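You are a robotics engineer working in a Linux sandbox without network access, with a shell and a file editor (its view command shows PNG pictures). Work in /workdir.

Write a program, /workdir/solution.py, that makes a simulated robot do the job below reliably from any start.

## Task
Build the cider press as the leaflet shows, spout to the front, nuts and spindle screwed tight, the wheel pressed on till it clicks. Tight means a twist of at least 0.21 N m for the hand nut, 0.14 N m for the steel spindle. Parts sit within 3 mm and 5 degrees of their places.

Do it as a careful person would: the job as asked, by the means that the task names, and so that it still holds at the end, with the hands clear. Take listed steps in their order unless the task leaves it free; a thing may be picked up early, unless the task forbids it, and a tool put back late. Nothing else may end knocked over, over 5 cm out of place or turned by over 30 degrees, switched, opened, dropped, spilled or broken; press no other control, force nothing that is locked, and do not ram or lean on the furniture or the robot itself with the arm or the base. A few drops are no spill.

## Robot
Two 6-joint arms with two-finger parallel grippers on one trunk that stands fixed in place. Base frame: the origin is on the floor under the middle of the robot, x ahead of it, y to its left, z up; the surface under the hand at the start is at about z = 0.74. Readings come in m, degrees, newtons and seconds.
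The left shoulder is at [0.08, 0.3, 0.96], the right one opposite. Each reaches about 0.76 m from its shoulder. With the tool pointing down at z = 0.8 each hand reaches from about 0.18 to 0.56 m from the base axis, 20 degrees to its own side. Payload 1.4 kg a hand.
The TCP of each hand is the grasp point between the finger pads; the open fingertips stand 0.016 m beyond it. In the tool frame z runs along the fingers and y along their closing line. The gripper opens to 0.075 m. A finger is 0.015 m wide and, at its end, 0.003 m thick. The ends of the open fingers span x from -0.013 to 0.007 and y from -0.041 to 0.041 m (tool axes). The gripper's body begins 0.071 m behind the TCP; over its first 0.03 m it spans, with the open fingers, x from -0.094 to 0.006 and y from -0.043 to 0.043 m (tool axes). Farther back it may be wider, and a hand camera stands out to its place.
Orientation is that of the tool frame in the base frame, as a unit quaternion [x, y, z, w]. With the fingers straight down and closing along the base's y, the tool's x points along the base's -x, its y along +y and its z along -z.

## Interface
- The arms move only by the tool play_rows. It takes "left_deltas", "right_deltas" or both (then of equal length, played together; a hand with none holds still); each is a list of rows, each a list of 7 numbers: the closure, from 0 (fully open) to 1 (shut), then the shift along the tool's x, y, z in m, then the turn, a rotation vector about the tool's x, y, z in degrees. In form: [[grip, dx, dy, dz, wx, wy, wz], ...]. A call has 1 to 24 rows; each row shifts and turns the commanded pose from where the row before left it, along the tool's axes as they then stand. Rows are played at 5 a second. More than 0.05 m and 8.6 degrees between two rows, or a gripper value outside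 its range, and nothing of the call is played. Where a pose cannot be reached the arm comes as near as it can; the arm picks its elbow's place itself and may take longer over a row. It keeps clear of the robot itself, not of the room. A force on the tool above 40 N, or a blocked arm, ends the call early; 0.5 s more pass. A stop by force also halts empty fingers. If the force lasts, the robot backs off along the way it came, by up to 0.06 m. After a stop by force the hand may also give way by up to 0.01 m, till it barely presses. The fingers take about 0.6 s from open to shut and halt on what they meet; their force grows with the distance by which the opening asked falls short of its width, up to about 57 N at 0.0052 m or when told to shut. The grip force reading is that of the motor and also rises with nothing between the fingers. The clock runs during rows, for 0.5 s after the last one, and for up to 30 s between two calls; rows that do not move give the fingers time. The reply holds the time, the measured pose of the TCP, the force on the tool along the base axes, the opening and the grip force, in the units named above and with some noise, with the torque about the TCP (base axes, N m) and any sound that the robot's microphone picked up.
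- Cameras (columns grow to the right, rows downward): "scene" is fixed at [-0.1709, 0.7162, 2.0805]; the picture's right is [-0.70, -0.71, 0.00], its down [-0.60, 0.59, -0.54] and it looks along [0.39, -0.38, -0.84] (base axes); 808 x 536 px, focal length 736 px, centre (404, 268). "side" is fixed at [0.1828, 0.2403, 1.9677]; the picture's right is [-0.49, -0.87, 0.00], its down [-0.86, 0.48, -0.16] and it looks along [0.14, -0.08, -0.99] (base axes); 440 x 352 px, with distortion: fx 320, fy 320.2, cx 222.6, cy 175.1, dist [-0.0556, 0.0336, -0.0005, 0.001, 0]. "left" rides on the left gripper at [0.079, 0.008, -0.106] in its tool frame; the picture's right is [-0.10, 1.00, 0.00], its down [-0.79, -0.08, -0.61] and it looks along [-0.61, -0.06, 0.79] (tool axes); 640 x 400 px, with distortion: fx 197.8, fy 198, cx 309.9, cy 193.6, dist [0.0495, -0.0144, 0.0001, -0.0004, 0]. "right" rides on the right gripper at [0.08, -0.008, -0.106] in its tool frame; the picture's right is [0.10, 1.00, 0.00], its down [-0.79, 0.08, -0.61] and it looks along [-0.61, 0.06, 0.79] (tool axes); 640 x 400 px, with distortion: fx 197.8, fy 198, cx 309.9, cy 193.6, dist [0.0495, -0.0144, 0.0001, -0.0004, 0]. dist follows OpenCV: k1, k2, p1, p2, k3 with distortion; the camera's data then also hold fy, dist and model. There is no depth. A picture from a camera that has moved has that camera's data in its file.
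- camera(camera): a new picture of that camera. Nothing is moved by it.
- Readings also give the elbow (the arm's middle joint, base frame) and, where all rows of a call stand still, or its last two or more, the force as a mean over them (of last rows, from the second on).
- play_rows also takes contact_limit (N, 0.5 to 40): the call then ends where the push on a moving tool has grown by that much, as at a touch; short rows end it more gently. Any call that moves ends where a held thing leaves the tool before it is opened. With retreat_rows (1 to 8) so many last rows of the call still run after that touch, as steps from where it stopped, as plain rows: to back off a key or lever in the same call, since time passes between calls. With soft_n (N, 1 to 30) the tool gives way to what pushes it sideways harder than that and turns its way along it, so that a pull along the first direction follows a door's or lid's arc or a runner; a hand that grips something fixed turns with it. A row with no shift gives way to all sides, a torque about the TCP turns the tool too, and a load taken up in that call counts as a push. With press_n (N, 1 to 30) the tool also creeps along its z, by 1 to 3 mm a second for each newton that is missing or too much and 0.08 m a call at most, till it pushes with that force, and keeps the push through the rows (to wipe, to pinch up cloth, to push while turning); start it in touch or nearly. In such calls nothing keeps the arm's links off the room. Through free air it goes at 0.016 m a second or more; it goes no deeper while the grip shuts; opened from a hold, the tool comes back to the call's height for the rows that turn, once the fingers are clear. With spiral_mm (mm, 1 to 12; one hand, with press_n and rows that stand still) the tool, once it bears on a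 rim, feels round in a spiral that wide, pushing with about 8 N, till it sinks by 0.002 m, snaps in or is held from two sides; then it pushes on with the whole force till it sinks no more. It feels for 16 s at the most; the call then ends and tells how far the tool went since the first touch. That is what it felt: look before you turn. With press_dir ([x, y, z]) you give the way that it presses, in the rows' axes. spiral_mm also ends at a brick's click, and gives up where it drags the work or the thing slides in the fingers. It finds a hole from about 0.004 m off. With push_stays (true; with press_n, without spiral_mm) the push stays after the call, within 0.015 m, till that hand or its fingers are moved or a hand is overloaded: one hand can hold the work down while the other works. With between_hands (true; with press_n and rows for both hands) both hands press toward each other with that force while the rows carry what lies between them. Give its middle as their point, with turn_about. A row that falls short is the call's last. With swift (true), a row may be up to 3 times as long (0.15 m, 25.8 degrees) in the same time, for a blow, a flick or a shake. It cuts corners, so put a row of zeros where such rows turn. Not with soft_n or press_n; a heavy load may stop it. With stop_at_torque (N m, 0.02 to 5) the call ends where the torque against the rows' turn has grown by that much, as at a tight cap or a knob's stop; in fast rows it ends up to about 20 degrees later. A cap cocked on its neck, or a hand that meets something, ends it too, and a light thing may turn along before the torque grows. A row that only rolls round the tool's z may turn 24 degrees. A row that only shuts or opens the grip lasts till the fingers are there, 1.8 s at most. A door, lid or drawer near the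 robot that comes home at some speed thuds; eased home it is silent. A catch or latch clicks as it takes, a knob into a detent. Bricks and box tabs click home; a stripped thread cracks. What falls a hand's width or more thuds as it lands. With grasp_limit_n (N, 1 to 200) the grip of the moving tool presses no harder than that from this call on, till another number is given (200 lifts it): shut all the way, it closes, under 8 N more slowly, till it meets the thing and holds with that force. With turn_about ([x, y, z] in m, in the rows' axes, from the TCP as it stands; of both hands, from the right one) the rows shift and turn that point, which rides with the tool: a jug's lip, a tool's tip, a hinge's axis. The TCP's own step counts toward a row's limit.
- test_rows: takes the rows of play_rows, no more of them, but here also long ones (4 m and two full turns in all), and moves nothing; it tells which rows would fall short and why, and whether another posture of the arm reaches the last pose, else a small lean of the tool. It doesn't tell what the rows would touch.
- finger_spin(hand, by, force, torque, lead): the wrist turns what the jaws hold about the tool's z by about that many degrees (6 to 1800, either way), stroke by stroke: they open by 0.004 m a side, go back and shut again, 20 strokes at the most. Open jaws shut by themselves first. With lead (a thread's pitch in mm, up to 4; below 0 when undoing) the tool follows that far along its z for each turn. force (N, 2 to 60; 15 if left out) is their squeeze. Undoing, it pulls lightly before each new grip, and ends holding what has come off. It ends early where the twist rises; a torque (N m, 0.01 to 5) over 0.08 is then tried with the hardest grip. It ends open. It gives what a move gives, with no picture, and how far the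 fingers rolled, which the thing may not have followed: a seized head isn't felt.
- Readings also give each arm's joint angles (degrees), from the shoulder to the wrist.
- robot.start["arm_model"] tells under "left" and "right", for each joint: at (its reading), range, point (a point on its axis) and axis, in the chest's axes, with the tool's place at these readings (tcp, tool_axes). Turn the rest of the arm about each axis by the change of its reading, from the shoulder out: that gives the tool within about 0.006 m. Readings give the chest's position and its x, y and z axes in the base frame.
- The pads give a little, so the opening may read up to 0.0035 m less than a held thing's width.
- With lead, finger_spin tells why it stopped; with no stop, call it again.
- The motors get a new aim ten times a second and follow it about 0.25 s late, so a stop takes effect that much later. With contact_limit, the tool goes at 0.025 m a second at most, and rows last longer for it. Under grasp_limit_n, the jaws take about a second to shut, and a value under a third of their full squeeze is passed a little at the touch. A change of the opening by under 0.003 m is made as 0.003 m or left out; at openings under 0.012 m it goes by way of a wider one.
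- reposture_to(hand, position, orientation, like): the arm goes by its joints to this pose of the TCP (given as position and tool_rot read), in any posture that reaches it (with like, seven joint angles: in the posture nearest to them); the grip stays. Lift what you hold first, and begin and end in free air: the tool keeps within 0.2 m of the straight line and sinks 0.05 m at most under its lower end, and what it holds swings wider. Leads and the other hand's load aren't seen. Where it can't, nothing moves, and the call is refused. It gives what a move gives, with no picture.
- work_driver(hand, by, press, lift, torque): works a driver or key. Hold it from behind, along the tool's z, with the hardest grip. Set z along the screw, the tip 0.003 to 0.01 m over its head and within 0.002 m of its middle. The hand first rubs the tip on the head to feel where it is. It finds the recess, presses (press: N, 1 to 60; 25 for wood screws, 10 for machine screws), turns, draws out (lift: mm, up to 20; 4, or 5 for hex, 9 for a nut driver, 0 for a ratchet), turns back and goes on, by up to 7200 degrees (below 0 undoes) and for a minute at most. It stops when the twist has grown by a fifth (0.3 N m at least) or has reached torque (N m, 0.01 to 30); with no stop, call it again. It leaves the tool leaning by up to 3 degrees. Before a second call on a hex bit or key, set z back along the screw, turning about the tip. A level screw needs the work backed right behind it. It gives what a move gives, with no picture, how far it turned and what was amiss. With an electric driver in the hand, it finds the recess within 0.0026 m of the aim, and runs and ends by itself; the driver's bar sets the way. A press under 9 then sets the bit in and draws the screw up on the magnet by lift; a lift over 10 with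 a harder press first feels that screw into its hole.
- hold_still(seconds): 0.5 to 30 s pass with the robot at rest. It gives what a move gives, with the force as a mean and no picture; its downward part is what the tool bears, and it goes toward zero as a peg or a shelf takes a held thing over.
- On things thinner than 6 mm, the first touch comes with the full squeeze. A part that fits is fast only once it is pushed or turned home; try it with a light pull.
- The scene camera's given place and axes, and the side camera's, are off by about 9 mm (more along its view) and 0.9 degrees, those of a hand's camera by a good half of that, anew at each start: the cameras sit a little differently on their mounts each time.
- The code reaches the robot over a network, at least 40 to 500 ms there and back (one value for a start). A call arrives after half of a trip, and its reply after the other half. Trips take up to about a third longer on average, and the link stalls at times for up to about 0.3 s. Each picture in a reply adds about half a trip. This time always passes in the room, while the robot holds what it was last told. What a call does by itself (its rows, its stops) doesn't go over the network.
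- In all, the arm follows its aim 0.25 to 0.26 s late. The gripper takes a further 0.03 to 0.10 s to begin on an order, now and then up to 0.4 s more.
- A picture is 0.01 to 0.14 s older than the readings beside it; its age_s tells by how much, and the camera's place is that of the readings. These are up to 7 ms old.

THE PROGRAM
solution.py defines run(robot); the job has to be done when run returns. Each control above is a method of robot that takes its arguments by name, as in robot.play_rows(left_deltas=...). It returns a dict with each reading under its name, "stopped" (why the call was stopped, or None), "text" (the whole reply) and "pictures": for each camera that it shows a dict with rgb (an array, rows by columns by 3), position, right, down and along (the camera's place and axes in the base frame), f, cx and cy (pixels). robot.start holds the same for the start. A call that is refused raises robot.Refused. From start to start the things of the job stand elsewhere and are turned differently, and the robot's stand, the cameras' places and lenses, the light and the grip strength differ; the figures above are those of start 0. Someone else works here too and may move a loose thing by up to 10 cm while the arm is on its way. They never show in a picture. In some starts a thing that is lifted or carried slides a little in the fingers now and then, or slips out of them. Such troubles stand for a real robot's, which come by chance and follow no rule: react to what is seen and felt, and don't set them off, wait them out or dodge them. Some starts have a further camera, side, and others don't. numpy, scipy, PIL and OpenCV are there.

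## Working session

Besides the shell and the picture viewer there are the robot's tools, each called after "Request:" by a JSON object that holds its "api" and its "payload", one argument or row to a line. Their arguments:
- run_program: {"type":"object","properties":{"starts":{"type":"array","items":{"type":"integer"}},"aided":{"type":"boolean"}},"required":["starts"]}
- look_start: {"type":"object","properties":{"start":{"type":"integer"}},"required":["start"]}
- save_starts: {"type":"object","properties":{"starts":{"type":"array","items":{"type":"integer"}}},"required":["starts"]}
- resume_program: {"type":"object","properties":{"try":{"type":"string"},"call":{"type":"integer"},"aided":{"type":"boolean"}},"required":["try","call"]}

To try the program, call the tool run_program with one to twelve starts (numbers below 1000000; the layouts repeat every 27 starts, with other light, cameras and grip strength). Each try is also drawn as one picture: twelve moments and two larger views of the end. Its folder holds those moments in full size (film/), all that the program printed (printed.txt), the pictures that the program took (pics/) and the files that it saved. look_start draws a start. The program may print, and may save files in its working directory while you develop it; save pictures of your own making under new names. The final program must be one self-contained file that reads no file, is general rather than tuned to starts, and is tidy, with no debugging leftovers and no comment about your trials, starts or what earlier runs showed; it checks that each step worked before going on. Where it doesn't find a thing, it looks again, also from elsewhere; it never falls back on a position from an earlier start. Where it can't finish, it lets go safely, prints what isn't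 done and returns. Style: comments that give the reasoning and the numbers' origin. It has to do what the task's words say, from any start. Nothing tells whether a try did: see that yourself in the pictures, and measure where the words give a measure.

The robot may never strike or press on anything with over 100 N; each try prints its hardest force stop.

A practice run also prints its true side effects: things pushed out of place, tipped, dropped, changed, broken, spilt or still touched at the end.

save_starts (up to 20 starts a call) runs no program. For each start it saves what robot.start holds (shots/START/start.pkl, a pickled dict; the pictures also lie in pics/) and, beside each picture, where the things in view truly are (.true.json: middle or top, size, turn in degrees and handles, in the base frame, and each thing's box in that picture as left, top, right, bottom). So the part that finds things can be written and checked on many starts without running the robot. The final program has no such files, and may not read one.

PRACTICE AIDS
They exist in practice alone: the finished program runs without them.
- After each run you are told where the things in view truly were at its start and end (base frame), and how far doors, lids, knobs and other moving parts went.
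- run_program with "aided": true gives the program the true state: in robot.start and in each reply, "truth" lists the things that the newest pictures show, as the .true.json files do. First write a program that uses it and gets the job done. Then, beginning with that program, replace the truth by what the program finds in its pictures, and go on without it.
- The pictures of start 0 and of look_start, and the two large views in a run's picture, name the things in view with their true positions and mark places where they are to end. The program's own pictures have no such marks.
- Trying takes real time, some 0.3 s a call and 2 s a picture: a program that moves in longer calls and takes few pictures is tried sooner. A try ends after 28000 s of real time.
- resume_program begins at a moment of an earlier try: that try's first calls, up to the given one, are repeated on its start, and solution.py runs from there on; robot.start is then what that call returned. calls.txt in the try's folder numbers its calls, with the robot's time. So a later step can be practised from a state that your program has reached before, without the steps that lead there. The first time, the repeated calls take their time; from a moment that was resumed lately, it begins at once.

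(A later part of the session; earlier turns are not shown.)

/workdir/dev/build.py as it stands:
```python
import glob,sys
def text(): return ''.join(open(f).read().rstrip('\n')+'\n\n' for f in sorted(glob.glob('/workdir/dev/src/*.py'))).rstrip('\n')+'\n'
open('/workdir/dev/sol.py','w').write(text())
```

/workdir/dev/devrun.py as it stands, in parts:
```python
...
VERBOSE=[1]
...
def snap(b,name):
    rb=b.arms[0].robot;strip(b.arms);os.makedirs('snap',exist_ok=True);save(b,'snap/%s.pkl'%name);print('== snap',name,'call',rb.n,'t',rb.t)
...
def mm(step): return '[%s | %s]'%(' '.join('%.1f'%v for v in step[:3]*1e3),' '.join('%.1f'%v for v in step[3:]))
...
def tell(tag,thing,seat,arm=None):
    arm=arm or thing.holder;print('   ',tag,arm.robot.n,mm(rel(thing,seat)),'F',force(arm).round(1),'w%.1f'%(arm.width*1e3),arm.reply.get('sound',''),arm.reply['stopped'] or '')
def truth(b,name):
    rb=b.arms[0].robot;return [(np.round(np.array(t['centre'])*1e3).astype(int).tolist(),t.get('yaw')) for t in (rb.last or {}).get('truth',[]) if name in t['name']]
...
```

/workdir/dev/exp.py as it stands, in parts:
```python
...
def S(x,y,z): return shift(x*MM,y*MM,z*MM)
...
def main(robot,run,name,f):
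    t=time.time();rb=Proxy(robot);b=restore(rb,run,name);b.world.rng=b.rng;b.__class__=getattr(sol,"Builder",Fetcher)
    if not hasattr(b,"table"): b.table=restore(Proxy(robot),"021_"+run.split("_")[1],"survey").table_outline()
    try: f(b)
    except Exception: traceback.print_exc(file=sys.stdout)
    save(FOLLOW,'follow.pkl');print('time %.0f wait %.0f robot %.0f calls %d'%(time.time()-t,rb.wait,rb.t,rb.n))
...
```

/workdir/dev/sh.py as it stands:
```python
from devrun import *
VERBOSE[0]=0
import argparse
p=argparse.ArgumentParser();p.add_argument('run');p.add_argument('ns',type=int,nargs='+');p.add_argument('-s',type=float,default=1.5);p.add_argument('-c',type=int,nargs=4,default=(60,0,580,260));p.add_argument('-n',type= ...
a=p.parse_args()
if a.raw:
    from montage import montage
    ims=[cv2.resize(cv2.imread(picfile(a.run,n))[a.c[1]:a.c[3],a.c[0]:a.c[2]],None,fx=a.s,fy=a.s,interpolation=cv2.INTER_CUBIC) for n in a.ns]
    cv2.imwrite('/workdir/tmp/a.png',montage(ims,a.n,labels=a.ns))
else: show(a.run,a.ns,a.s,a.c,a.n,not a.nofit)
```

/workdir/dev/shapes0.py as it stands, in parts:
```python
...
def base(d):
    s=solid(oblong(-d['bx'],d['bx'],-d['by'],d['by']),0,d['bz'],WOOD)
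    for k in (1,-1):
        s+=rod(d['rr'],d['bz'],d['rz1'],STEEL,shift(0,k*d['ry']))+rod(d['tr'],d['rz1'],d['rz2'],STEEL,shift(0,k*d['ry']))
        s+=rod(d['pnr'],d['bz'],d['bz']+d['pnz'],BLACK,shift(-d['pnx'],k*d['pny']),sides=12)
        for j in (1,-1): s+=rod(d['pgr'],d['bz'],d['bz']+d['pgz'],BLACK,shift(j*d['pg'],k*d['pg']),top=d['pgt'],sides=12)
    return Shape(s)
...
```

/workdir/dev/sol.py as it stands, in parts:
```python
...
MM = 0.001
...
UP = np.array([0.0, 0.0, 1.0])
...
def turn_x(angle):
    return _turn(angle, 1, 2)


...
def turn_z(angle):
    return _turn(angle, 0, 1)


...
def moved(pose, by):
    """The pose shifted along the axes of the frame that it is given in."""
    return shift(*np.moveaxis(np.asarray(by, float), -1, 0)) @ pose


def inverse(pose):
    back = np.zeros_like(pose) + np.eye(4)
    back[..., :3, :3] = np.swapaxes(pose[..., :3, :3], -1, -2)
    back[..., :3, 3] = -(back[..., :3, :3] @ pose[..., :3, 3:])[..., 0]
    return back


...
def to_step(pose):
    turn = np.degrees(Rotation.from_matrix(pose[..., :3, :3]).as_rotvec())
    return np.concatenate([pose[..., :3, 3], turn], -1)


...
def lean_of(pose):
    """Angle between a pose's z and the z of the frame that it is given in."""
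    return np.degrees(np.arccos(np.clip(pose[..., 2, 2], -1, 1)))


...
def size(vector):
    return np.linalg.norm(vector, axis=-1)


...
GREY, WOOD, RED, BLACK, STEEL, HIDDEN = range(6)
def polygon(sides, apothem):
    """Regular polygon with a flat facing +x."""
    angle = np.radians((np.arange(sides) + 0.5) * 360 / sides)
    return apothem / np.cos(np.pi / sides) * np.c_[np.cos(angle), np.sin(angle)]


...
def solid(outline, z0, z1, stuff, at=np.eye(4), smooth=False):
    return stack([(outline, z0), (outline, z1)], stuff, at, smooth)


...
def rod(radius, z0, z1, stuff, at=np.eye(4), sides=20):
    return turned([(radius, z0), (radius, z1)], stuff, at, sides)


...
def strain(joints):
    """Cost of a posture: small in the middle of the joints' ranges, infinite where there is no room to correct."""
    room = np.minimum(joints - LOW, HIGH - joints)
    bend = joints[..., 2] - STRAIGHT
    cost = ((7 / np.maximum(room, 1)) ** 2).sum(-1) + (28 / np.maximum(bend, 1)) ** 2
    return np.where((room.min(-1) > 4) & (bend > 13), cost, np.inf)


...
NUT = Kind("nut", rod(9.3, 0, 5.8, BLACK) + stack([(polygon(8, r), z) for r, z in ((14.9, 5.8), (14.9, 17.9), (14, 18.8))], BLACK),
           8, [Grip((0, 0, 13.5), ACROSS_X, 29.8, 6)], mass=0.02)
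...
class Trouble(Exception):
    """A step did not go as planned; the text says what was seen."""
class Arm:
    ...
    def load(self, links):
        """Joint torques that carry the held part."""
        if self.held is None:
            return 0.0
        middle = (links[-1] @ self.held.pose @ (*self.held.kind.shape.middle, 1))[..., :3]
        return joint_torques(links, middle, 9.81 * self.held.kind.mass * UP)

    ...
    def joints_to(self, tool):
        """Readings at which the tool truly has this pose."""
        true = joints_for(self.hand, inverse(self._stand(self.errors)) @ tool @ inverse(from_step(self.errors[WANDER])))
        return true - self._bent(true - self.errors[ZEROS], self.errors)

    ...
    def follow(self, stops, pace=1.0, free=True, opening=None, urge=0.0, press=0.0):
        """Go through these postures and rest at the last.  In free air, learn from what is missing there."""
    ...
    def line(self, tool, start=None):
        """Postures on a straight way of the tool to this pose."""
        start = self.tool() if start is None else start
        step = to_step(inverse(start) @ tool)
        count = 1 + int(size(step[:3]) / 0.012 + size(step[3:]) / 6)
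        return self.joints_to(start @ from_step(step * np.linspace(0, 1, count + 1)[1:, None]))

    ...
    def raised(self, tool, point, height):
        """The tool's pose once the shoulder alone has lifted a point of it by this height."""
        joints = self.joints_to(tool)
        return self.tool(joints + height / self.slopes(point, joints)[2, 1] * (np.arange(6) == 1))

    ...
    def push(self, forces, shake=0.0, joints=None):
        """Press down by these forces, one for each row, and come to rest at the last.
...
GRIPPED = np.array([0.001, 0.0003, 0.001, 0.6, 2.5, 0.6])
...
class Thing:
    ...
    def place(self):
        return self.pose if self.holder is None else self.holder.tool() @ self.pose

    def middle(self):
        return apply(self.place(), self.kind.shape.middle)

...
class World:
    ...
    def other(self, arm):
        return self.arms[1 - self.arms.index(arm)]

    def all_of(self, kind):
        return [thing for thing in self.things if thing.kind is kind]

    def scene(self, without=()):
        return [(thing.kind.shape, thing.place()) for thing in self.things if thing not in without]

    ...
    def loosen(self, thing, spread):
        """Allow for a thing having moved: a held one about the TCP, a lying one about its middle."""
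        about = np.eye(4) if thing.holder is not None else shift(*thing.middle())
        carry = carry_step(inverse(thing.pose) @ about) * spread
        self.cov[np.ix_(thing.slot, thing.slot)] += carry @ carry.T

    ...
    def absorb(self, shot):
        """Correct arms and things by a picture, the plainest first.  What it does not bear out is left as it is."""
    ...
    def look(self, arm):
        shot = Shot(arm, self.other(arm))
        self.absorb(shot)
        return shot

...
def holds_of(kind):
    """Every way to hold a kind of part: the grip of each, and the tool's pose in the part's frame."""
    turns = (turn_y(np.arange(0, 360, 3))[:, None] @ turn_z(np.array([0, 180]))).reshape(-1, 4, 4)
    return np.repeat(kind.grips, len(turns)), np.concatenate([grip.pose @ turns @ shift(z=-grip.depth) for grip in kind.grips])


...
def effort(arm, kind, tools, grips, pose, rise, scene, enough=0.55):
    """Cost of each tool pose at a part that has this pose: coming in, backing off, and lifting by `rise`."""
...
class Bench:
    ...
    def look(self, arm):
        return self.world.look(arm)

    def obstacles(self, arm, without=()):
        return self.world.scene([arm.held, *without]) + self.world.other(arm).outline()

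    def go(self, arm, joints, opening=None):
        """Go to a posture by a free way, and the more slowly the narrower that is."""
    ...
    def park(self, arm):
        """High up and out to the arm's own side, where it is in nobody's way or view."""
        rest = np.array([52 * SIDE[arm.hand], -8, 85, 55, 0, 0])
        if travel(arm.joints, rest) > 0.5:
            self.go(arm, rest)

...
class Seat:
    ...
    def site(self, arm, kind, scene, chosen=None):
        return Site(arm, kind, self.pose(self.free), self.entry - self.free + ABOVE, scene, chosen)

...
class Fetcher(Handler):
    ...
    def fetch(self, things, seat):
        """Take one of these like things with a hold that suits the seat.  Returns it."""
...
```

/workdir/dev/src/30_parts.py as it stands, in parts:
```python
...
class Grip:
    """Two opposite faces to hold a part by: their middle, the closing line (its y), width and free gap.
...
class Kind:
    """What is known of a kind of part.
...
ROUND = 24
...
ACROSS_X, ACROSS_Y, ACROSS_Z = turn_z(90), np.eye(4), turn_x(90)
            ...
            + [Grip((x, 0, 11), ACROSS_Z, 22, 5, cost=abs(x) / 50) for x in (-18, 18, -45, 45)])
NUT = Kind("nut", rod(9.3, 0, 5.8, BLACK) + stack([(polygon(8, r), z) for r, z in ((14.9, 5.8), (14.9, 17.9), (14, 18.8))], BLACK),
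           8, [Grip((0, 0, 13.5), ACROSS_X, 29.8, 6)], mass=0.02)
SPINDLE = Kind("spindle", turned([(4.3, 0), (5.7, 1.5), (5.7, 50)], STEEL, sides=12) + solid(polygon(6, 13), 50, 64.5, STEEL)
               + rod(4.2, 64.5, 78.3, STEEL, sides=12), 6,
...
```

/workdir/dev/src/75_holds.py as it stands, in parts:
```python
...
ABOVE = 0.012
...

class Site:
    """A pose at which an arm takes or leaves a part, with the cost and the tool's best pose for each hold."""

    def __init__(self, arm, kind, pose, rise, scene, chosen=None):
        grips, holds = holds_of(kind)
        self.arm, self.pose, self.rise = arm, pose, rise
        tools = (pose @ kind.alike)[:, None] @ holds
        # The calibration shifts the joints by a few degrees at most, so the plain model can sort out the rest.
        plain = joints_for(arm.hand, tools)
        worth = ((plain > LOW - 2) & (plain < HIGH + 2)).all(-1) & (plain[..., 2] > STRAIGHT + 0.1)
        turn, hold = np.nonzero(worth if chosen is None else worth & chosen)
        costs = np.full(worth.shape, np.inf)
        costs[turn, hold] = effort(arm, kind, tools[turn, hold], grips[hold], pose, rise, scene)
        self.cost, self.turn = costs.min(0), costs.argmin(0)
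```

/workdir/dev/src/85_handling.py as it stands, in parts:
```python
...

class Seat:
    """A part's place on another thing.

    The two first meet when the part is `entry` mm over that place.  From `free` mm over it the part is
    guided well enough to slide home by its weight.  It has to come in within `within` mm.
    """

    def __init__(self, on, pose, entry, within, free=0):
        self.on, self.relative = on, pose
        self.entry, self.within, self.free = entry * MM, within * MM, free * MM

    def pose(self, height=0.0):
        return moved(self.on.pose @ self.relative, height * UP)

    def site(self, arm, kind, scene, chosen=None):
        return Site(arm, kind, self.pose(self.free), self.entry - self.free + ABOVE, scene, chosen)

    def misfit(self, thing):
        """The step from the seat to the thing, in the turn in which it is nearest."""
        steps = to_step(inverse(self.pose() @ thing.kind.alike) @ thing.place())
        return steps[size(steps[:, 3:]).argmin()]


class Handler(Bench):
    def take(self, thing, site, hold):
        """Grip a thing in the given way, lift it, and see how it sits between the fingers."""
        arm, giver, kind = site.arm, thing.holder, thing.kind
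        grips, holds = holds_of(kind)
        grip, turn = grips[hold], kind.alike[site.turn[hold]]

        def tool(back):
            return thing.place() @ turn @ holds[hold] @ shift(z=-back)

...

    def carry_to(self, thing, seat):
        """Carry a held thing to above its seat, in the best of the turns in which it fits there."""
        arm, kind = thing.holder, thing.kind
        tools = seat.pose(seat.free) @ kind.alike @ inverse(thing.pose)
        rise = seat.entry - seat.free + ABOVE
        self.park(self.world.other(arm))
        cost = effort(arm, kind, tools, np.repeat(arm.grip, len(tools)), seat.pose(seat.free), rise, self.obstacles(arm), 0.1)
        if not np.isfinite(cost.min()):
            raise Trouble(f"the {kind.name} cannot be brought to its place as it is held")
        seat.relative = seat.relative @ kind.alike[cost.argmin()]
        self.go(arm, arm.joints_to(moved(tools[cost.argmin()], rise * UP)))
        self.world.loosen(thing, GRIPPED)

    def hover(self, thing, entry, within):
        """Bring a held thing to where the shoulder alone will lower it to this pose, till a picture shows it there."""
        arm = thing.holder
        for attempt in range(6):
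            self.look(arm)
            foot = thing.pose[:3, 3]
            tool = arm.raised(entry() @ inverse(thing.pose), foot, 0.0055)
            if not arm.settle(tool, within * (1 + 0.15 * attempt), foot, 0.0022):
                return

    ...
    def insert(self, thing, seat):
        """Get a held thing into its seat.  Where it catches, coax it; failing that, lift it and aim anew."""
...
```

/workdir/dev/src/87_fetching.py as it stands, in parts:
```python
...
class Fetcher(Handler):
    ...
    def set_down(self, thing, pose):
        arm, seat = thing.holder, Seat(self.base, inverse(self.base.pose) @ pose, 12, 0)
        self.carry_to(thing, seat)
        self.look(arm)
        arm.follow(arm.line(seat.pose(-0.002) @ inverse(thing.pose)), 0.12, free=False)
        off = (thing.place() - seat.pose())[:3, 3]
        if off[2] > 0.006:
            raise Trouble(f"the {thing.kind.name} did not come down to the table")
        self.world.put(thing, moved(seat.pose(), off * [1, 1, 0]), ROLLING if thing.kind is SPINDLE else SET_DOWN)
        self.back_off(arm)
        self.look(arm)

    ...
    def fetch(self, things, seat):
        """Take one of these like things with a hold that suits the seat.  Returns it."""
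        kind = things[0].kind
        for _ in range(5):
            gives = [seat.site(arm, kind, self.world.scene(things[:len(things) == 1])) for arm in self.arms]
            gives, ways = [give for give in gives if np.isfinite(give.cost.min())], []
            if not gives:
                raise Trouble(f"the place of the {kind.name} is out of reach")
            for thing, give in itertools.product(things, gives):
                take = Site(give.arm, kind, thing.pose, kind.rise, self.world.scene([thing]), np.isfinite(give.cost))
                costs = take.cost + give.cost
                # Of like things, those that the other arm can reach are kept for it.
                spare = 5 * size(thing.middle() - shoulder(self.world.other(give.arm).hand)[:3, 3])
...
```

Request:
{"api": "resume_program", "payload": {
  "try": "024_start0",
  "call": 534,
  "aided": true
}}

```text
start 0: the program ran to its end; ended at 1018 s after 100 calls; force stops 0; side effects: none; picture: runs/025_start0/film.png
truly, at the start (base frame, m): juice pan middle [0.39, 0.422, 0.752], turned -180.0 degrees; slotted ring middle [0.616, 0.355, 0.75], turned 120.0 degrees; oak stave middle [0.299, -0.105, 0.798], turned -90.0 degrees; oak stave middle [0.299, -0.159, 0.798], turned -90.0 degrees; oak stave middle [0.299, -0.213, 0.798], turned -90.0 degrees; oak stave middle [0.299, -0.267, 0.798], turned -90.0 degrees; oak stave middle [0.349, -0.105, 0.798], turned -90.0 degrees; oak stave middle [0.349, -0.159, 0.798], turned -90.0 degrees; oak stave middle [0.349, -0.213, 0.798], turned -90.0 degrees; oak stave middle [0.349, -0.267, 0.798], turned -90.0 degrees; top hoop middle [0.537, -0.157, 0.749], turned 26.0 degrees; wooden ram middle [0.461, -0.354, 0.798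], turned 89.0 degrees; cross beam middle [0.311, 0.08, 0.751], turned -94.0 degrees; hand nut middle [0.329, 0.549, 0.749], turned -113.0 degrees; hand nut middle [0.392, 0.281, 0.749], turned -89.0 degrees; steel spindle middle [0.298, -0.366, 0.751], turned -77.0 degrees
truly, at the end (base frame, m): juice pan middle [0.48, 0.101, 0.774], turned -90.0 degrees; slotted ring middle [0.497, 0.101, 0.776], turned 90.0 degrees; oak stave middle [0.539, 0.143, 0.82], turned -45.0 degrees; oak stave middle [0.454, 0.058, 0.82], turned -45.0 degrees; oak stave middle [0.539, 0.058, 0.82], turned -135.0 degrees; oak stave middle [0.557, 0.101, 0.82], turned -90.0 degrees; oak stave middle [0.497, 0.161, 0.82], turned 0.0 degrees; oak stave middle [0.437, 0.1, 0.82], turned -90.0 degrees; oak stave middle [0.454, 0.143, 0.82], turned -135.0 degrees; top hoop middle [0.496, 0.1, 0.867], turned 0.0 degrees; wooden ram middle [0.496, 0.1, 0.832], turned 165.0 degrees; cross beam middle [0.494, 0.1, 0.916], turned 90.0 degrees; hand nut middle [0.329, 0.549, 0.749], turned -113.0 degrees; hand nut middle [0.392, 0.281, 0.749], turned -89.0 degrees; steel spindle middle [0.298, -0.366, 0.751], turned -77.0 degrees; hand wheel middle [0.435, 0.614, 0.752], turned -109.0 degrees
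-1.3] w20.6  
  #558 r cam 0.5mm 0.11° (0.2s) bas93/252 hoo*84/202
    look 558 [1.5 1.1 0.5 | 0.4 0.1 -0.2] F [-0.6  0.5 -1.3] w20.6  
  #561 r cam 1.0mm 0.17° (0.2s) bas93/250 hoo*87/201
    centre 561 [0.2 -0.2 0.7 | 0.3 0.1 -0.2] F [ 0.6  0.6 -1. ] w20.6  
  #564 r cam 1.0mm 0.22° (0.2s) bas91/234
    left 564 [1.5 1.0 -0.1 | 0.0 -0.3 -0.1] F [-0.2  0.3 -0.8] w35.7  
[([496, 100, 867], 0.0)] [([497, 101, 776], 90.0)]
== snap hoop call 564 t 903.1
fetch ram direct 1.3
  #567 r cam 2.0mm 0.36° (0.1s) 
  #571 r cam 1.0mm 0.15° (0.1s) 
  #573 r cam 1.3mm 0.07° (0.1s) 
  #579 r cam 0.7mm 0.08° (0.1s) ram*94/156
held [80.5 -0.1 71.2 | -33.6 -125.4 16.0] 0.0278
== snap ram_above call 582 t 934.6
  #583 r cam 1.3mm 0.20° (0.1s) bas97/36 ram*90/141
  #587 r cam 0.6mm 0.08° (0.1s) bas88/51 ram*91/135
  #589 r cam 0.1mm 0.06° (0.1s) bas88/50 ram*86/138
    hover 589 [-0.1 -0.3 105.4 | 0.1 -0.3 0.5] F [ 0.5 -0.1 -1. ] w27.8  
    down 590 [0.0 -2.6 100.3 | -0.2 0.2 0.4] F [ 0.4  0.9 -1.3] w27.8  
    down 591 [0.5 0.0 3.3 | 0.2 -0.1 -0.3] F [-0.5 -0.3 -0.9] w27.8  
  #592 r cam 1.0mm 0.16° (0.3s) bas88/160 ram*100/52
    look 592 [-0.3 -0.0 4.0 | -0.1 0.1 -0.2] F [-0.5 -0.3 -0.9] w27.8  
  #595 r cam 0.9mm 0.03° (0.2s) bas97/168
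    left 595 [-0.5 -1.1 0.3 | -0.3 0.1 -0.0] F [0.8 1.6 0.3] w43.8  
[([496, 100, 867], 0.0)] [([497, 101, 776], 90.0)] [([496, 100, 832], 165.0)]
== snap ram call 595 t 951.8
fetch beam direct 1.4
  #602 l cam 1.3mm 0.53° (0.2s) bas97/90
  #605 l cam 0.2mm 0.13° (0.2s) bas98/87
  #607 l cam 0.3mm 0.04° (0.2s) bas98/95
  #610 l cam 0.1mm 0.11° (0.2s) bas95/101 bea*95/132
held [-5.4 0.2 18.7 | 176.1 0.3 37.2] 0.0318
== snap beam_above call 613 t 990.7
  #614 l cam 1.6mm 0.36° (0.2s) bas98/163 bea*90/107
  #621 l cam 0.4mm 0.11° (0.2s) bas98/156 bea*89/111
  #625 l cam 0.8mm 0.11° (0.2s) bas97/135 bea*90/110 ram37/24
  #628 l cam 0.2mm 0.06° (0.2s) bas97/135 bea*89/110 ram40/25
    hover 628 [0.3 0.8 43.1 | 0.4 -0.7 0.3] F [-1.4 -0.7 -4.7] w31.8  
    down 629 [1.0 1.8 39.6 | 0.6 -0.4 0.5] F [ 0.1  0.3 -3.2] w31.8  
    down 630 [-0.1 1.7 0.2 | 0.6 0.1 -0.3] F [-1.  -0.6 -3. ] w31.8  
  #631 l cam 0.8mm 0.07° (0.2s) bas100/116 sta0/10 bea*92/108
    look 631 [-0.1 1.0 0.9 | 1.0 0.1 -0.4] F [-1.  -0.6 -3. ] w31.8  
  #634 l cam 0.4mm 0.07° (0.2s) bas98/146
    left 634 [-0.4 1.1 2.1 | 1.4 -0.1 -0.1] F [ 1.4 -0.6  0.8] w45.9  
[([494, 100, 916], 90.0)]
== snap beam call 634 t 1017.8
time 180 wait 170 robot 1018 calls 634
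```

```bash
cd /workdir/dev; python sh.py 025 592 595 628 634 -s 1.6 -c 60 0 580 280
```

```text
(no output)
```

View /workdir/tmp/a.png

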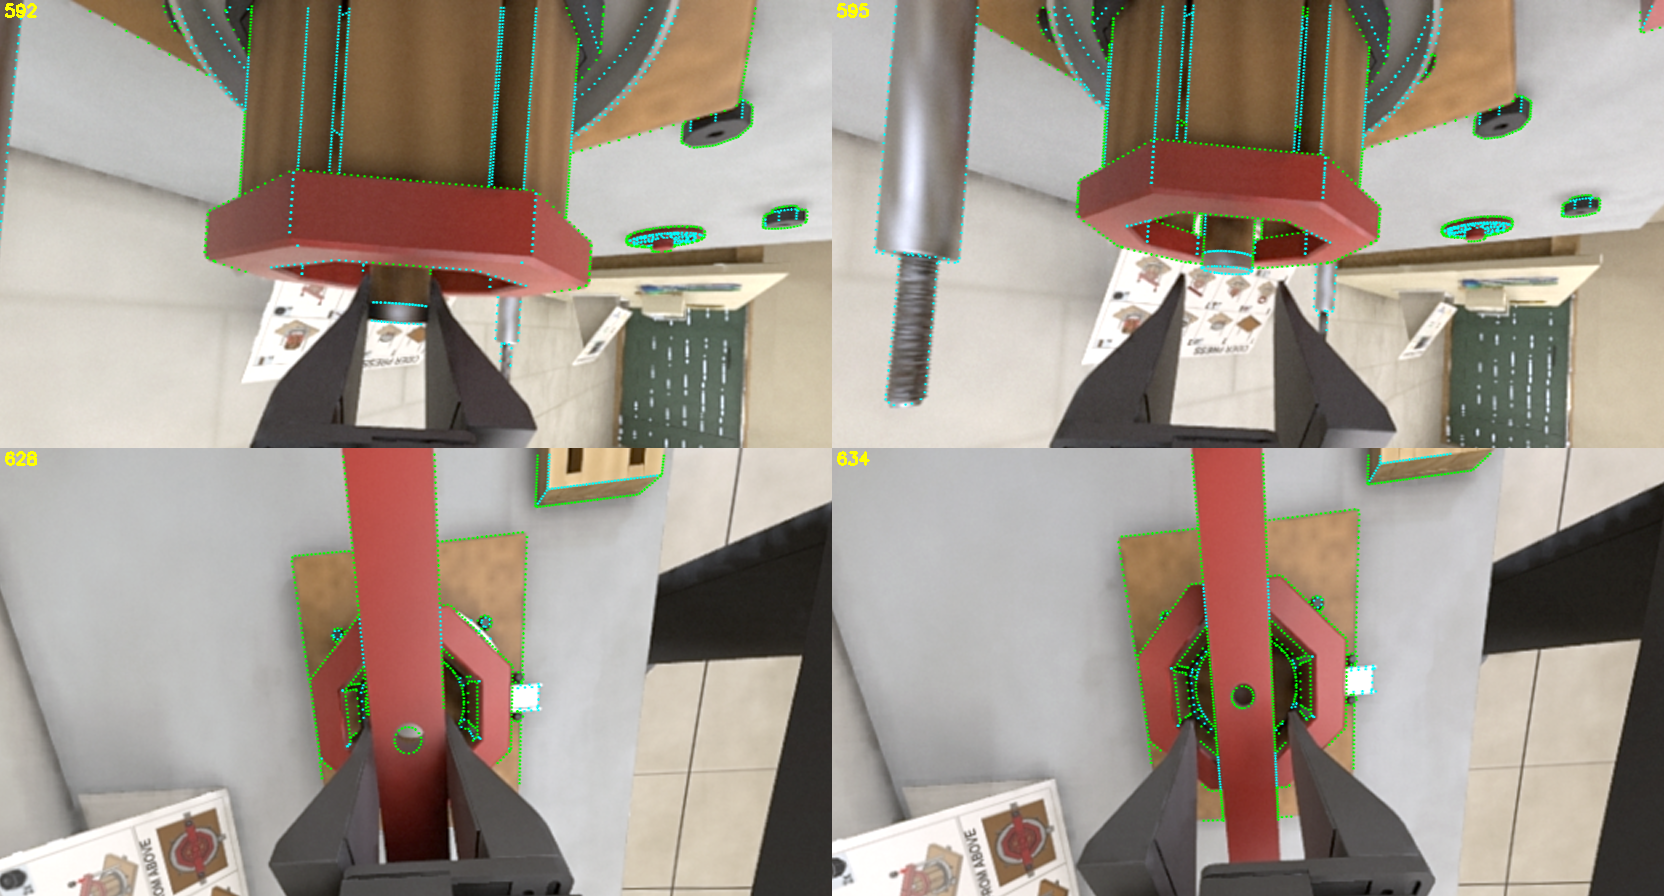

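```bash
cd /workdir/dev; python - <<'E'
p='src/75_holds.py';s=open(p).read()
s=s.replace('''class Site:
    """A pose at which an arm takes or leaves a part, with the cost and the tool's best pose for each hold."""

    def __init__(self, arm, kind, pose, rise, scene, chosen=None):''','''def swept(costs, sweep):
    """From the costs for each of a part's like turns: those for turning it on clockwise through `sweep` more."""
    return np.max([np.roll(costs, k, 0) for k in range(sweep + 1)], 0)


class Site:
    """A pose at which an arm takes or leaves a part, with the cost and the part's best turn for each hold."""

    def __init__(self, arm, kind, pose, rise, scene, chosen=None, sweep=0):''')
s=s.replace("        self.cost, self.turn = costs.min(0), costs.argmin(0)","        costs = swept(costs, sweep)\n        self.cost, self.turn = costs.min(0), costs.argmin(0)")
open(p,'w').write(s)
p='src/85_handling.py';s=open(p).read()
s=s.replace("def __init__(self, on, pose, entry, within, free=0):\n        self.on, self.relative = on, pose","def __init__(self, on, pose, entry, within, free=0, sweep=0):\n        self.on, self.relative, self.sweep = on, pose, sweep")
s=s.replace("self.entry - self.free + ABOVE, scene, chosen)","self.entry - self.free + ABOVE, scene, chosen, self.sweep)")
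s=s.replace('''        if not np.isfinite(cost.min()):
            raise Trouble(f"the {kind.name} cannot be brought''','''        cost = swept(cost, seat.sweep)
        if not np.isfinite(cost.min()):
            raise Trouble(f"the {kind.name} cannot be brought''')
open(p,'w').write(s)
E
python build.py; cd ..; cat > solution.py <<'E'
import sys; sys.path.insert(0,'/workdir/dev')
from exp import *
def tq(arm): return np.array(arm.reply[arm.hand+'_torque'])
def f(b):
    w=b.world;VERBOSE[0]=1;base=b.base
    seat=Seat(base,S(0,-122,203),2,.7,0,2)
    th=b.fetch(w.all_of(NUT),seat);arm=th.holder;print('held',mm(to_step(th.pose)),arm.width);b.carry_to(th,seat);print('tilt',lean_of(arm.tool()@turn_x(180)),arm.joints)
    b.hover(th,lambda:seat.pose(.001),.0007);tell('hover',th,seat);snap(b,'nut_hover');print(truth(b,'nut'))
    arm.follow(arm.line(arm.raised(arm.tool(),th.pose[:3,3],-.007)),.08,free=False);tell('down',th,seat);b.look(arm);tell('look',th,seat);print(truth(b,'nut'))
    arm.push(np.r_[1,2,3,3,3,3,3,3,3],.6);tell('push',th,seat);b.look(arm);tell('look',th,seat);print(truth(b,'nut'));snap(b,'nut_on')
    hold=inverse(th.pose);top=seat.pose(seat.misfit(th)[2])
    for k in range(4):
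        arm.follow(arm.joints_to(top@turn_z(-22.5*k-np.linspace(0,22.5,5)[1:])@hold),.5,free=False,press=2);tell('turn',th,seat);print(tq(arm));b.look(arm);tell('look',th,seat);print(truth(b,'nut'))
    snap(b,'nut_turned')
    arm.push(np.r_[0,-1,-2,-3,-3,-3,-3,-3,-3],.6);tell('pull',th,seat);b.look(arm);tell('look',th,seat);print(truth(b,'nut'))
def run(robot): main(robot,'025_start0','beam',f)
E
```

```text
(no output)
```

Request:
{"api": "resume_program", "payload": {
  "try": "025_start0",
  "call": 634,
  "aided": true
}}

```text
start 0: the program ran to its end; ended at 1033 s after 10 calls; force stops 0; side effects: cp nut1 is still touched; picture: runs/026_start0/film.png
truly, at the start (base frame, m): juice pan middle [0.39, 0.422, 0.752], turned -180.0 degrees; slotted ring middle [0.616, 0.355, 0.75], turned 120.0 degrees; oak stave middle [0.299, -0.105, 0.798], turned -90.0 degrees; oak stave middle [0.299, -0.159, 0.798], turned -90.0 degrees; oak stave middle [0.299, -0.213, 0.798], turned -90.0 degrees; oak stave middle [0.299, -0.267, 0.798], turned -90.0 degrees; oak stave middle [0.349, -0.105, 0.798], turned -90.0 degrees; oak stave middle [0.349, -0.159, 0.798], turned -90.0 degrees; oak stave middle [0.349, -0.213, 0.798], turned -90.0 degrees; oak stave middle [0.349, -0.267, 0.798], turned -90.0 degrees; top hoop middle [0.537, -0.157, 0.749], turned 26.0 degrees; wooden ram middle [0.461, -0.354, 0.798], turned 89.0 degrees; cross beam middle [0.311, 0.08, 0.751], turned -94.0 degrees; hand nut middle [0.329, 0.549, 0.749], turned -113.0 degrees; hand nut middle [0.392, 0.281, 0.749], turned -89.0 degrees; steel spindle middle [0.298, -0.366, 0.751], turned -77.0 degrees
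truly, at the end (base frame, m): juice pan middle [0.48, 0.101, 0.774], turned -90.0 degrees; slotted ring middle [0.497, 0.101, 0.776], turned 90.0 degrees; oak stave middle [0.539, 0.143, 0.82], turned -45.0 degrees; oak stave middle [0.454, 0.058, 0.82], turned -45.0 degrees; oak stave middle [0.539, 0.058, 0.82], turned -135.0 degrees; oak stave middle [0.497, 0.041, 0.82], turned 180.0 degrees; oak stave middle [0.557, 0.101, 0.82], turned -90.0 degrees; oak stave middle [0.497, 0.161, 0.82], turned 0.0 degrees; oak stave middle [0.437, 0.1, 0.82], turned -90.0 degrees; oak stave middle [0.454, 0.143, 0.82], turned -135.0 degrees; top hoop middle [0.496, 0.1, 0.867], turned 0.0 degrees; wooden ram middle [0.496, 0.1, 0.832], turned 165.0 degrees; cross beam middle [0.494, 0.1, 0.916], turned 90.0 degrees; hand nut middle [0.331, 0.55, 0.776], turned -114.0 degrees; hand nut middle [0.392, 0.281, 0.749], turned -89.0 degrees; steel spindle middle [0.298, -0.366, 0.751], turned -77.0 degrees
fetch nut direct 1.7
  #637 l cam 1.1mm 0.06° (0.1s) 
  #639 l cam 0.3mm 0.06° (0.1s) 
  #641 l cam 0.6mm 0.10° (0.1s) 
  #644 l cam 0.7mm 0.14° (0.1s) nut*88/42
held [7.9 -0.1 17.2 | 106.0 -105.7 -36.0] 0.0286
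Traceback (most recent call last):
  File "/workdir/dev/exp.py", line 16, in main
    try: f(b)
         ~^^^
  File "solution.py", line 7, in f
    th=b.fetch(w.all_of(NUT),seat);arm=th.holder;print('held',mm(to_step(th.pose)),arm.width);b.carry_to(th,seat);print('tilt',lean_of(arm.tool()@turn_x(180)),arm.joints)
                                                                                              ~~~~~~~~~~^^^^^^^^^
  File "/workdir/dev/sol.py", line 1679, in carry_to
    raise Trouble(f"the {kind.name} cannot be brought to its place as it is held")
sol.Trouble: the nut cannot be brought to its place as it is held
time 14 wait 13 robot 1033 calls 644
```

```bash
cd /workdir; grep -v "^  #" runs/026_start0/printed.txt | cut -c1-200
```

```text
fetch nut direct 1.7
held [7.9 -0.1 17.2 | 106.0 -105.7 -36.0] 0.0286
Traceback (most recent call last):
  File "/workdir/dev/exp.py", line 16, in main
    try: f(b)
         ~^^^
  File "solution.py", line 7, in f
    th=b.fetch(w.all_of(NUT),seat);arm=th.holder;print('held',mm(to_step(th.pose)),arm.width);b.carry_to(th,seat);print('tilt',lean_of(arm.tool()@turn_x(180)),arm.joints)
                                                                                              ~~~~~~~~~~^^^^^^^^^
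  File "/workdir/dev/sol.py", line 1679, in carry_to
    raise Trouble(f"the {kind.name} cannot be brought to its place as it is held")
sol.Trouble: the nut cannot be brought to its place as it is held
time 14 wait 13 robot 1033 calls 644
```

```bash
cd /workdir/dev; python - <<'E'
from exp import *
w,s=load('026',644);w.absorb(s);arm=s.arm;th=arm.held
b=Fetcher.__new__(Fetcher);b.world=w;b.arms=w.arms;b.base=w.all_of(BASE)[0];b.rng=w.rng
seat=Seat(b.base,S(0,-122,203),2,.7,0,2)
tools=seat.pose()@NUT.alike@inverse(th.pose)
print(lean_of(tools@turn_x(180)),arm.joints_to(tools),strain(arm.joints_to(tools)))
print(effort(arm,NUT,tools,np.repeat(arm.grip,8),seat.pose(),.014,b.obstacles(arm),.1))
for a in w.arms:
    g=seat.site(a,NUT,w.scene([th]));i=np.flatnonzero(np.isfinite(g.cost));print(a.hand,i,g.cost[i],lean_of(holds_of(NUT)[1][i]@turn_x(180)))
E
```

```text
  #644 l cam 0.7mm 0.14° (0.2s) nut*88/42
[37.36 37.36 37.35 37.34 37.34 37.35 37.36 37.36] [[ -41.59   68.88   13.98  123.94  -25.77 -138.96]
 [ -37.05   70.59   13.98  132.52   -3.49 -174.33]
 [ -32.1    69.9    13.98  128.96   20.21  152.76]
 [ -28.95   66.74   13.97  110.73   37.05  108.81]
 [ -29.68   54.67   30.75   72.92   32.86   52.95]
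 [ -34.85   35.72   66.29   40.3     6.89    6.73]
 [ -41.     42.66   53.4    53.61  -22.72  -36.06]
 [ -43.51   65.     13.96   99.81  -36.34  -89.38]] [ inf  inf  inf  inf 3.03 0.34 0.59  inf]
[ inf  inf  inf  inf  inf 0.59 0.95  inf]
left [ 84  86  88  90  92 149 151 153 155 157] [2.28 0.94 1.06 1.31 2.03 2.03 1.31 1.06 0.94 2.28] [54. 51. 48. 45. 42. 42. 45. 48. 51. 54.]
right [ 58  60  62  64  66  68  70  72  74  76  78  80  82  84  86  88  90  92 149 151 153 155 157 159 161 163 165 167 169 171 173 175 177 179 181 183] [3.18 2.99 2.51 1.97 1.62 1.4  1.26 1.16 1.09 1.04 1.01 0.99 1.01 1.06 1.17 1.41 2.04 5.34 5.34 2.04 1.41 1.17 1.06 1.01 0.99 1.01 1.04 1.09 1.16 1.26 1.4  1.62 1.97 2.51 2.99 3.18] [93. 90. 87. 84. 81. 78. 75. 72. 69. 66. 63. 60. 57. 54. 51. 48. 45. 42. 42. 45. 48. 51. 54. 57. 60. 63. 66. 69. 72. 75. 78. 81. 84. 87. 90. 93.]
```

```bash
cd /workdir/dev; python sh.py 026 641 644 -s 5 -c 240 120 380 230; python - <<'E'
from exp import *
for n in (639,641,644):
    w,s=load('026',n);arm=s.arm;th=w.all_of(NUT);th=min(th,key=lambda t:size(t.middle()-arm.tool()[:3,3]))
    print(lean_of(arm.tool()@turn_x(180)),lean_of(th.place()),end=' -> ');w.absorb(s);print(lean_of(th.place()),mm(to_step(th.place())))
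E
```

```text
44.866767257502474 0.0019402045090620148 ->   #639 l cam 0.3mm 0.06° (0.1s) 
0.002838353633873634 [330.2 555.2 740.0 | 0.0 0.0 -0.3]
44.6665808163397 0.002838353633873634 ->   #641 l cam 0.6mm 0.10° (0.2s) 
0.003310751133988518 [330.2 555.3 740.0 | 0.0 0.0 -0.3]
44.69573862059346 0.4857282586253014 ->   #644 l cam 0.7mm 0.14° (0.2s) nut*88/42
7.4012654837861955 [333.1 556.5 767.4 | 7.4 -0.6 -0.5]
```

View /workdir/tmp/a.png

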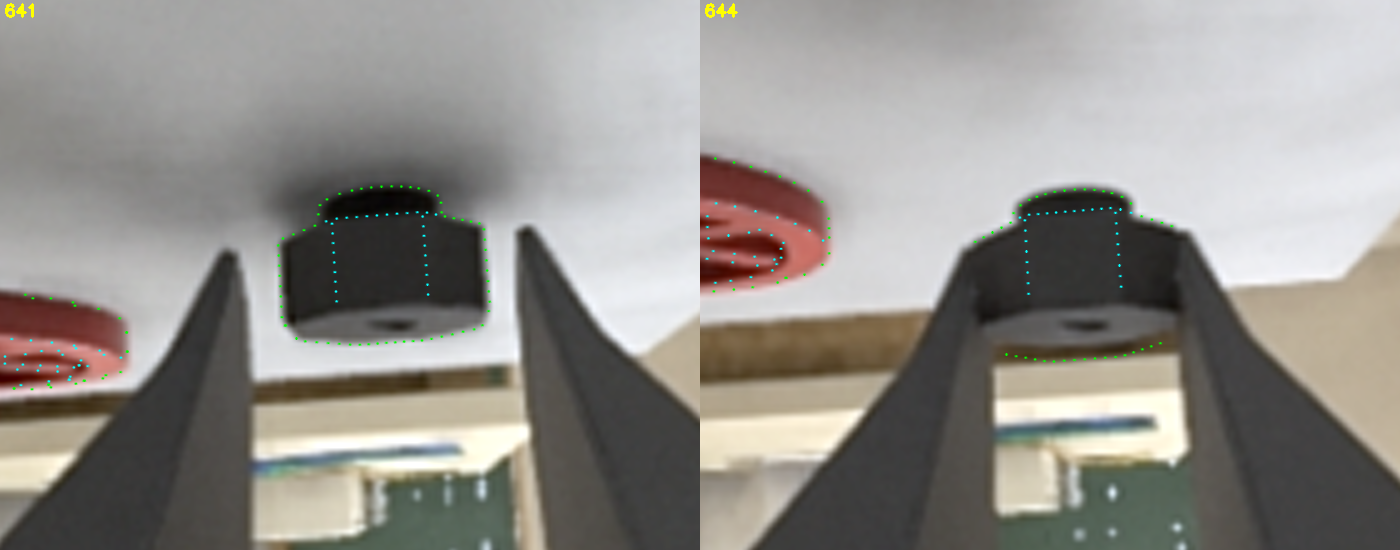

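```bash
cd /workdir/dev; python - <<'E'
p='src/30_parts.py';s=open(p).read()
a=s.index('NUT = Kind');b=s.index('SPINDLE = Kind')
s=s[:a]+'''NUT = Kind("nut", rod(9.3, 0, 5.8, BLACK) + solid(polygon(8, 14.8), 5.8, 18.4, BLACK), 8,
           [Grip((0, 0, 13.5), ACROSS_X, 29.6, 6)], mass=0.02)
'''+s[b:]
open(p,'w').write(s)
p='src/75_holds.py';s=open(p).read()
s=s.replace('''    """From the costs for each of a part's like turns: those for turning it on clockwise through `sweep` more."""''','''    """From the costs for each turn of a part: those for turning it on clockwise through `sweep` more of them."""''')
s=s.replace("chosen=None, sweep=0):","chosen=None, turns=None, sweep=0):").replace("tools = (pose @ kind.alike)[:, None] @ holds","tools = (pose @ (kind.alike if turns is None else turns))[:, None] @ holds")
s=s.replace("        turn, hold = np.nonzero(worth if chosen is None else worth & chosen)","""        starts = ~swept(~worth, sweep) & (True if chosen is None else chosen)
        turn, hold = np.nonzero(np.roll(swept(starts, sweep), -sweep, 0))""")
open(p,'w').write(s)
p='src/85_handling.py';s=open(p).read()
a=s.index('class Seat');b=s.index('class Handler')
s=s[:a]+'''class Seat:
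    """A part's place on another thing, in mm.

    The two first meet when the part is `entry` over that place, and it has to come in within `within`.
    From `free` over it the part is guided well enough to slide home by its weight.  A part that
    `spins` fits in any turn.  One that is screwed on has to be turned on at once by `sweep` degrees.
    """

    def __init__(self, kind, on, pose, entry, within, free=0, spins=False, sweep=0):
        self.kind, self.on, self.relative = kind, on, moved(pose, pose[:3, 3] * (MM - 1))
        self.entry, self.within, self.free = entry * MM, within * MM, free * MM
        self.turns = turn_z(np.arange(ROUND) * 360 / ROUND) if spins else kind.alike
        self.sweep, self.rise = round(sweep * ROUND / 360), self.entry - self.free + ABOVE

    def pose(self, height=0.0):
        return moved(self.on.pose @ self.relative, height * UP)

    def site(self, arm, scene):
        return Site(arm, self.kind, self.pose(self.free), self.rise, scene, None, self.turns, self.sweep)

    def misfit(self, thing):
        """The step from the seat to the thing, in the turn in which it is nearest."""
        steps = to_step(inverse(self.pose() @ self.turns) @ thing.place())
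        return steps[size(steps[:, 3:]).argmin()]


'''+s[b:]
a=s.index('    def carry_to(');b=s.index('    def hover(')
s=s[:a]+'''    def carry_to(self, thing, seat):
        """Carry a held thing to above its seat, in the best of the turns in which it fits there."""
        arm, kind = thing.holder, thing.kind
        tools = seat.pose(seat.free) @ seat.turns @ inverse(thing.pose)
        self.park(self.world.other(arm))
        costs = effort(arm, kind, tools, np.repeat(arm.grip, len(tools)), seat.pose(seat.free), seat.rise,
                       self.obstacles(arm), 0.1)
        costs = np.min([swept(costs, sweep) + 1.5 * (seat.sweep - sweep) for sweep in range(seat.sweep // 2, seat.sweep + 1)], 0)
        if not np.isfinite(costs.min()):
            raise Trouble(f"the {kind.name} cannot be brought to its place as it is held")
        seat.relative = seat.relative @ seat.turns[costs.argmin()]
        self.go(arm, arm.joints_to(moved(tools[costs.argmin()], seat.rise * UP)))
        self.world.loosen(thing, GRIPPED)

'''+s[b:]
open(p,'w').write(s)
p='src/87_fetching.py';s=open(p).read()
s=s.replace("Seat(self.base, inverse(self.base.pose) @ pose, 12, 0)","Seat(thing.kind, self.base, np.eye(4), 12, 0)\n        seat.relative = inverse(self.base.pose) @ pose")
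s=s.replace("seat.site(arm, kind, self.world.scene(things[:len(things) == 1]))","seat.site(arm, self.world.scene(things[:len(things) == 1]))")
open(p,'w').write(s)
E
python build.py; python sh.py 026 641 644 -s 5 -c 240 120 380 230; cd ..; sed -i 's/seat=Seat(base,S(0,-122,203),2,.7,0,2)/seat=Seat(NUT,base,shift(0,-122,203),2,.7,0,True,90)/' solution.py
```

```text
(no output)
```

Request:
{"api": "resume_program", "payload": {
  "try": "025_start0",
  "call": 634,
  "aided": true
}}

```text
start 0: the program ran to its end; ended at 1078 s after 37 calls; force stops 0; side effects: cp nut1 is still touched; picture: runs/027_start0/film.png
truly, at the start (base frame, m): juice pan middle [0.39, 0.422, 0.752], turned -180.0 degrees; slotted ring middle [0.616, 0.355, 0.75], turned 120.0 degrees; oak stave middle [0.299, -0.105, 0.798], turned -90.0 degrees; oak stave middle [0.299, -0.159, 0.798], turned -90.0 degrees; oak stave middle [0.299, -0.213, 0.798], turned -90.0 degrees; oak stave middle [0.299, -0.267, 0.798], turned -90.0 degrees; oak stave middle [0.349, -0.105, 0.798], turned -90.0 degrees; oak stave middle [0.349, -0.159, 0.798], turned -90.0 degrees; oak stave middle [0.349, -0.213, 0.798], turned -90.0 degrees; oak stave middle [0.349, -0.267, 0.798], turned -90.0 degrees; top hoop middle [0.537, -0.157, 0.749], turned 26.0 degrees; wooden ram middle [0.461, -0.354, 0.798], turned 89.0 degrees; cross beam middle [0.311, 0.08, 0.751], turned -94.0 degrees; hand nut middle [0.329, 0.549, 0.749], turned -113.0 degrees; hand nut middle [0.392, 0.281, 0.749], turned -89.0 degrees; steel spindle middle [0.298, -0.366, 0.751], turned -77.0 degrees
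truly, at the end (base frame, m): juice pan middle [0.48, 0.101, 0.774], turned -90.0 degrees; slotted ring middle [0.497, 0.101, 0.776], turned 90.0 degrees; oak stave middle [0.539, 0.058, 0.82], turned -135.0 degrees; oak stave middle [0.497, 0.041, 0.82], turned 180.0 degrees; oak stave middle [0.557, 0.101, 0.82], turned -90.0 degrees; oak stave middle [0.497, 0.161, 0.82], turned 0.0 degrees; oak stave middle [0.437, 0.1, 0.82], turned -90.0 degrees; oak stave middle [0.454, 0.143, 0.82], turned -135.0 degrees; top hoop middle [0.496, 0.1, 0.867], turned 0.0 degrees; wooden ram middle [0.496, 0.1, 0.832], turned 165.0 degrees; cross beam middle [0.494, 0.1, 0.916], turned 90.0 degrees; hand nut middle [0.495, -0.022, 0.944], turned 82.0 degrees; hand nut middle [0.392, 0.281, 0.749], turned -89.0 degrees; steel spindle middle [0.298, -0.366, 0.751], turned -77.0 degrees; hand wheel middle [0.435, 0.614, 0.752], turned -109.0 degrees; stave holder middle [0.324, -0.186, 0.755], turned -90.0 degrees
#637 l cam 1.1mm 0.08° (0.1s) 
  #639 l cam 0.2mm 0.03° (0.1s) 
  #641 l cam 0.3mm 0.08° (0.1s) 
  #647 l cam 0.3mm 0.04° (0.1s) nut*86/44
held [9.9 -0.0 16.0 | 103.0 -102.9 -39.3] 0.0288
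tilt 42.46901886299544 [-43.3   48.32  39.43  65.39 -33.65 -51.8 ]
  #651 l cam 0.8mm 0.22° (0.2s) bas93/80 nut*100/43
  #655 l cam 0.4mm 0.06° (0.2s) bas97/93 nut*100/44
  #657 l cam 0.3mm 0.06° (0.2s) bas96/91 nut*97/43
    hover 657 [0.3 0.3 5.5 | -0.8 -0.3 0.4] F [ 0.3 -0.9 -0.8] w28.8  
== snap nut_hover call 657 t 1056.1
[([497, -21, 957], 173.0), ([392, 281, 749], -89.0)]
    down 658 [1.3 0.9 2.6 | -0.6 -0.2 0.4] F [ 1.  -1.1  0. ] w28.8  
  #659 l cam 0.8mm 0.03° (0.2s) bas100/91 nut*100/43
    look 659 [0.5 0.4 2.6 | -0.6 -0.1 0.4] F [ 1.  -1.1  0. ] w28.8  
[([497, -21, 955], 173.0), ([392, 281, 749], -89.0)]
    push 660 [-0.8 -0.7 2.1 | -0.6 0.0 0.3] F [ 2.4 -1.   2.1] w28.8  
  #661 l cam 1.0mm 0.15° (0.2s) bas97/87 nut*97/44
    look 661 [-0.1 0.1 2.6 | -0.6 -0.1 0.3] F [ 2.4 -1.   2.1] w28.8  
[([497, -21, 955], 173.0), ([392, 281, 749], -89.0)]
== snap nut_on call 661 t 1061.3
    turn 662 [-3.2 -0.0 -7.3 | 0.1 1.4 -22.3] F [ 0.7  0.5 -0.7] w28.8  
[-0.05 -0.29  0.01]
  #663 l cam 1.0mm 0.10° (0.1s) bas95/42 nut*93/44
    look 663 [-2.4 0.1 -7.9 | 0.1 1.4 -22.3] F [ 0.7  0.5 -0.7] w28.8  
[([495, -22, 944], 150.0), ([392, 281, 749], -89.0)]
    turn 664 [-1.4 1.9 -8.2 | 0.3 1.3 -44.8] F [ 2.5 -1.   0.1] w28.8  
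[0.11 0.   0.02]
  #665 l cam 0.6mm 0.19° (0.1s) bas96/32 nut*90/44
    look 665 [-1.8 1.0 -7.8 | 0.1 1.2 -45.0] F [ 2.5 -1.   0.1] w28.8  
[([495, -22, 944], 128.0), ([392, 281, 749], -89.0)]
    turn 666 [-1.2 1.6 -8.1 | 0.2 1.3 -67.6] F [ 0.9 -1.  -2.2] w28.8  
[ 0.03 -0.11  0.03]
  #667 l cam 0.7mm 0.21° (0.1s) bas96/59 nut*93/44
    look 667 [-1.2 1.6 -7.8 | 0.3 1.2 -67.5] F [ 0.9 -1.  -2.2] w28.8  
[([495, -22, 944], 105.0), ([392, 281, 749], -89.0)]
    turn 668 [-0.5 2.2 -7.7 | 0.5 1.3 -90.2] F [-0.6 -0.8 -1.4] w28.8  
[ 0.03 -0.17  0.02]
  #669 l cam 0.6mm 0.11° (0.1s) bas86/15 nut*100/44
    look 669 [-0.7 1.7 -7.8 | 0.5 1.1 -90.2] F [-0.6 -0.8 -1.4] w28.8  
[([495, -22, 944], 82.0), ([392, 281, 749], -89.0)]
== snap nut_turned call 669 t 1074.9
    pull 670 [-1.2 0.1 -6.8 | 0.6 0.8 -90.3] F [ 1.3 -0.2 -4.6] w28.8  
  #671 l cam 1.3mm 0.16° (0.1s) bas86/15 nut*97/44
    look 671 [-0.9 1.4 -7.6 | 0.5 0.9 -90.2] F [ 1.3 -0.2 -4.6] w28.8  
[([495, -22, 944], 82.0), ([392, 281, 749], -89.0)]
time 70 wait 67 robot 1078 calls 671
```

```bash
cd /workdir; cat runs/027_start0/printed.txt | cut -c1-200 | head -24
```

```text
fetch nut direct 1.5
  #637 l cam 1.1mm 0.08° (0.1s) 
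  #639 l cam 0.2mm 0.03° (0.1s) 
  #641 l cam 0.3mm 0.08° (0.1s) 
  #647 l cam 0.3mm 0.04° (0.1s) nut*86/44
held [9.9 -0.0 16.0 | 103.0 -102.9 -39.3] 0.0288
tilt 42.46901886299544 [-43.3   48.32  39.43  65.39 -33.65 -51.8 ]
  #651 l cam 0.8mm 0.22° (0.2s) bas93/80 nut*100/43
  #655 l cam 0.4mm 0.06° (0.2s) bas97/93 nut*100/44
  #657 l cam 0.3mm 0.06° (0.2s) bas96/91 nut*97/43
    hover 657 [0.3 0.3 5.5 | -0.8 -0.3 0.4] F [ 0.3 -0.9 -0.8] w28.8  
== snap nut_hover call 657 t 1056.1
[([497, -21, 957], 173.0), ([392, 281, 749], -89.0)]
    down 658 [1.3 0.9 2.6 | -0.6 -0.2 0.4] F [ 1.  -1.1  0. ] w28.8  
  #659 l cam 0.8mm 0.03° (0.2s) bas100/91 nut*100/43
    look 659 [0.5 0.4 2.6 | -0.6 -0.1 0.4] F [ 1.  -1.1  0. ] w28.8  
[([497, -21, 955], 173.0), ([392, 281, 749], -89.0)]
    push 660 [-0.8 -0.7 2.1 | -0.6 0.0 0.3] F [ 2.4 -1.   2.1] w28.8  
  #661 l cam 1.0mm 0.15° (0.2s) bas97/87 nut*97/44
    look 661 [-0.1 0.1 2.6 | -0.6 -0.1 0.3] F [ 2.4 -1.   2.1] w28.8  
[([497, -21, 955], 173.0), ([392, 281, 749], -89.0)]
== snap nut_on call 661 t 1061.3
    turn 662 [-3.2 -0.0 -7.3 | 0.1 1.4 -22.3] F [ 0.7  0.5 -0.7] w28.8  
[-0.05 -0.29  0.01]
```

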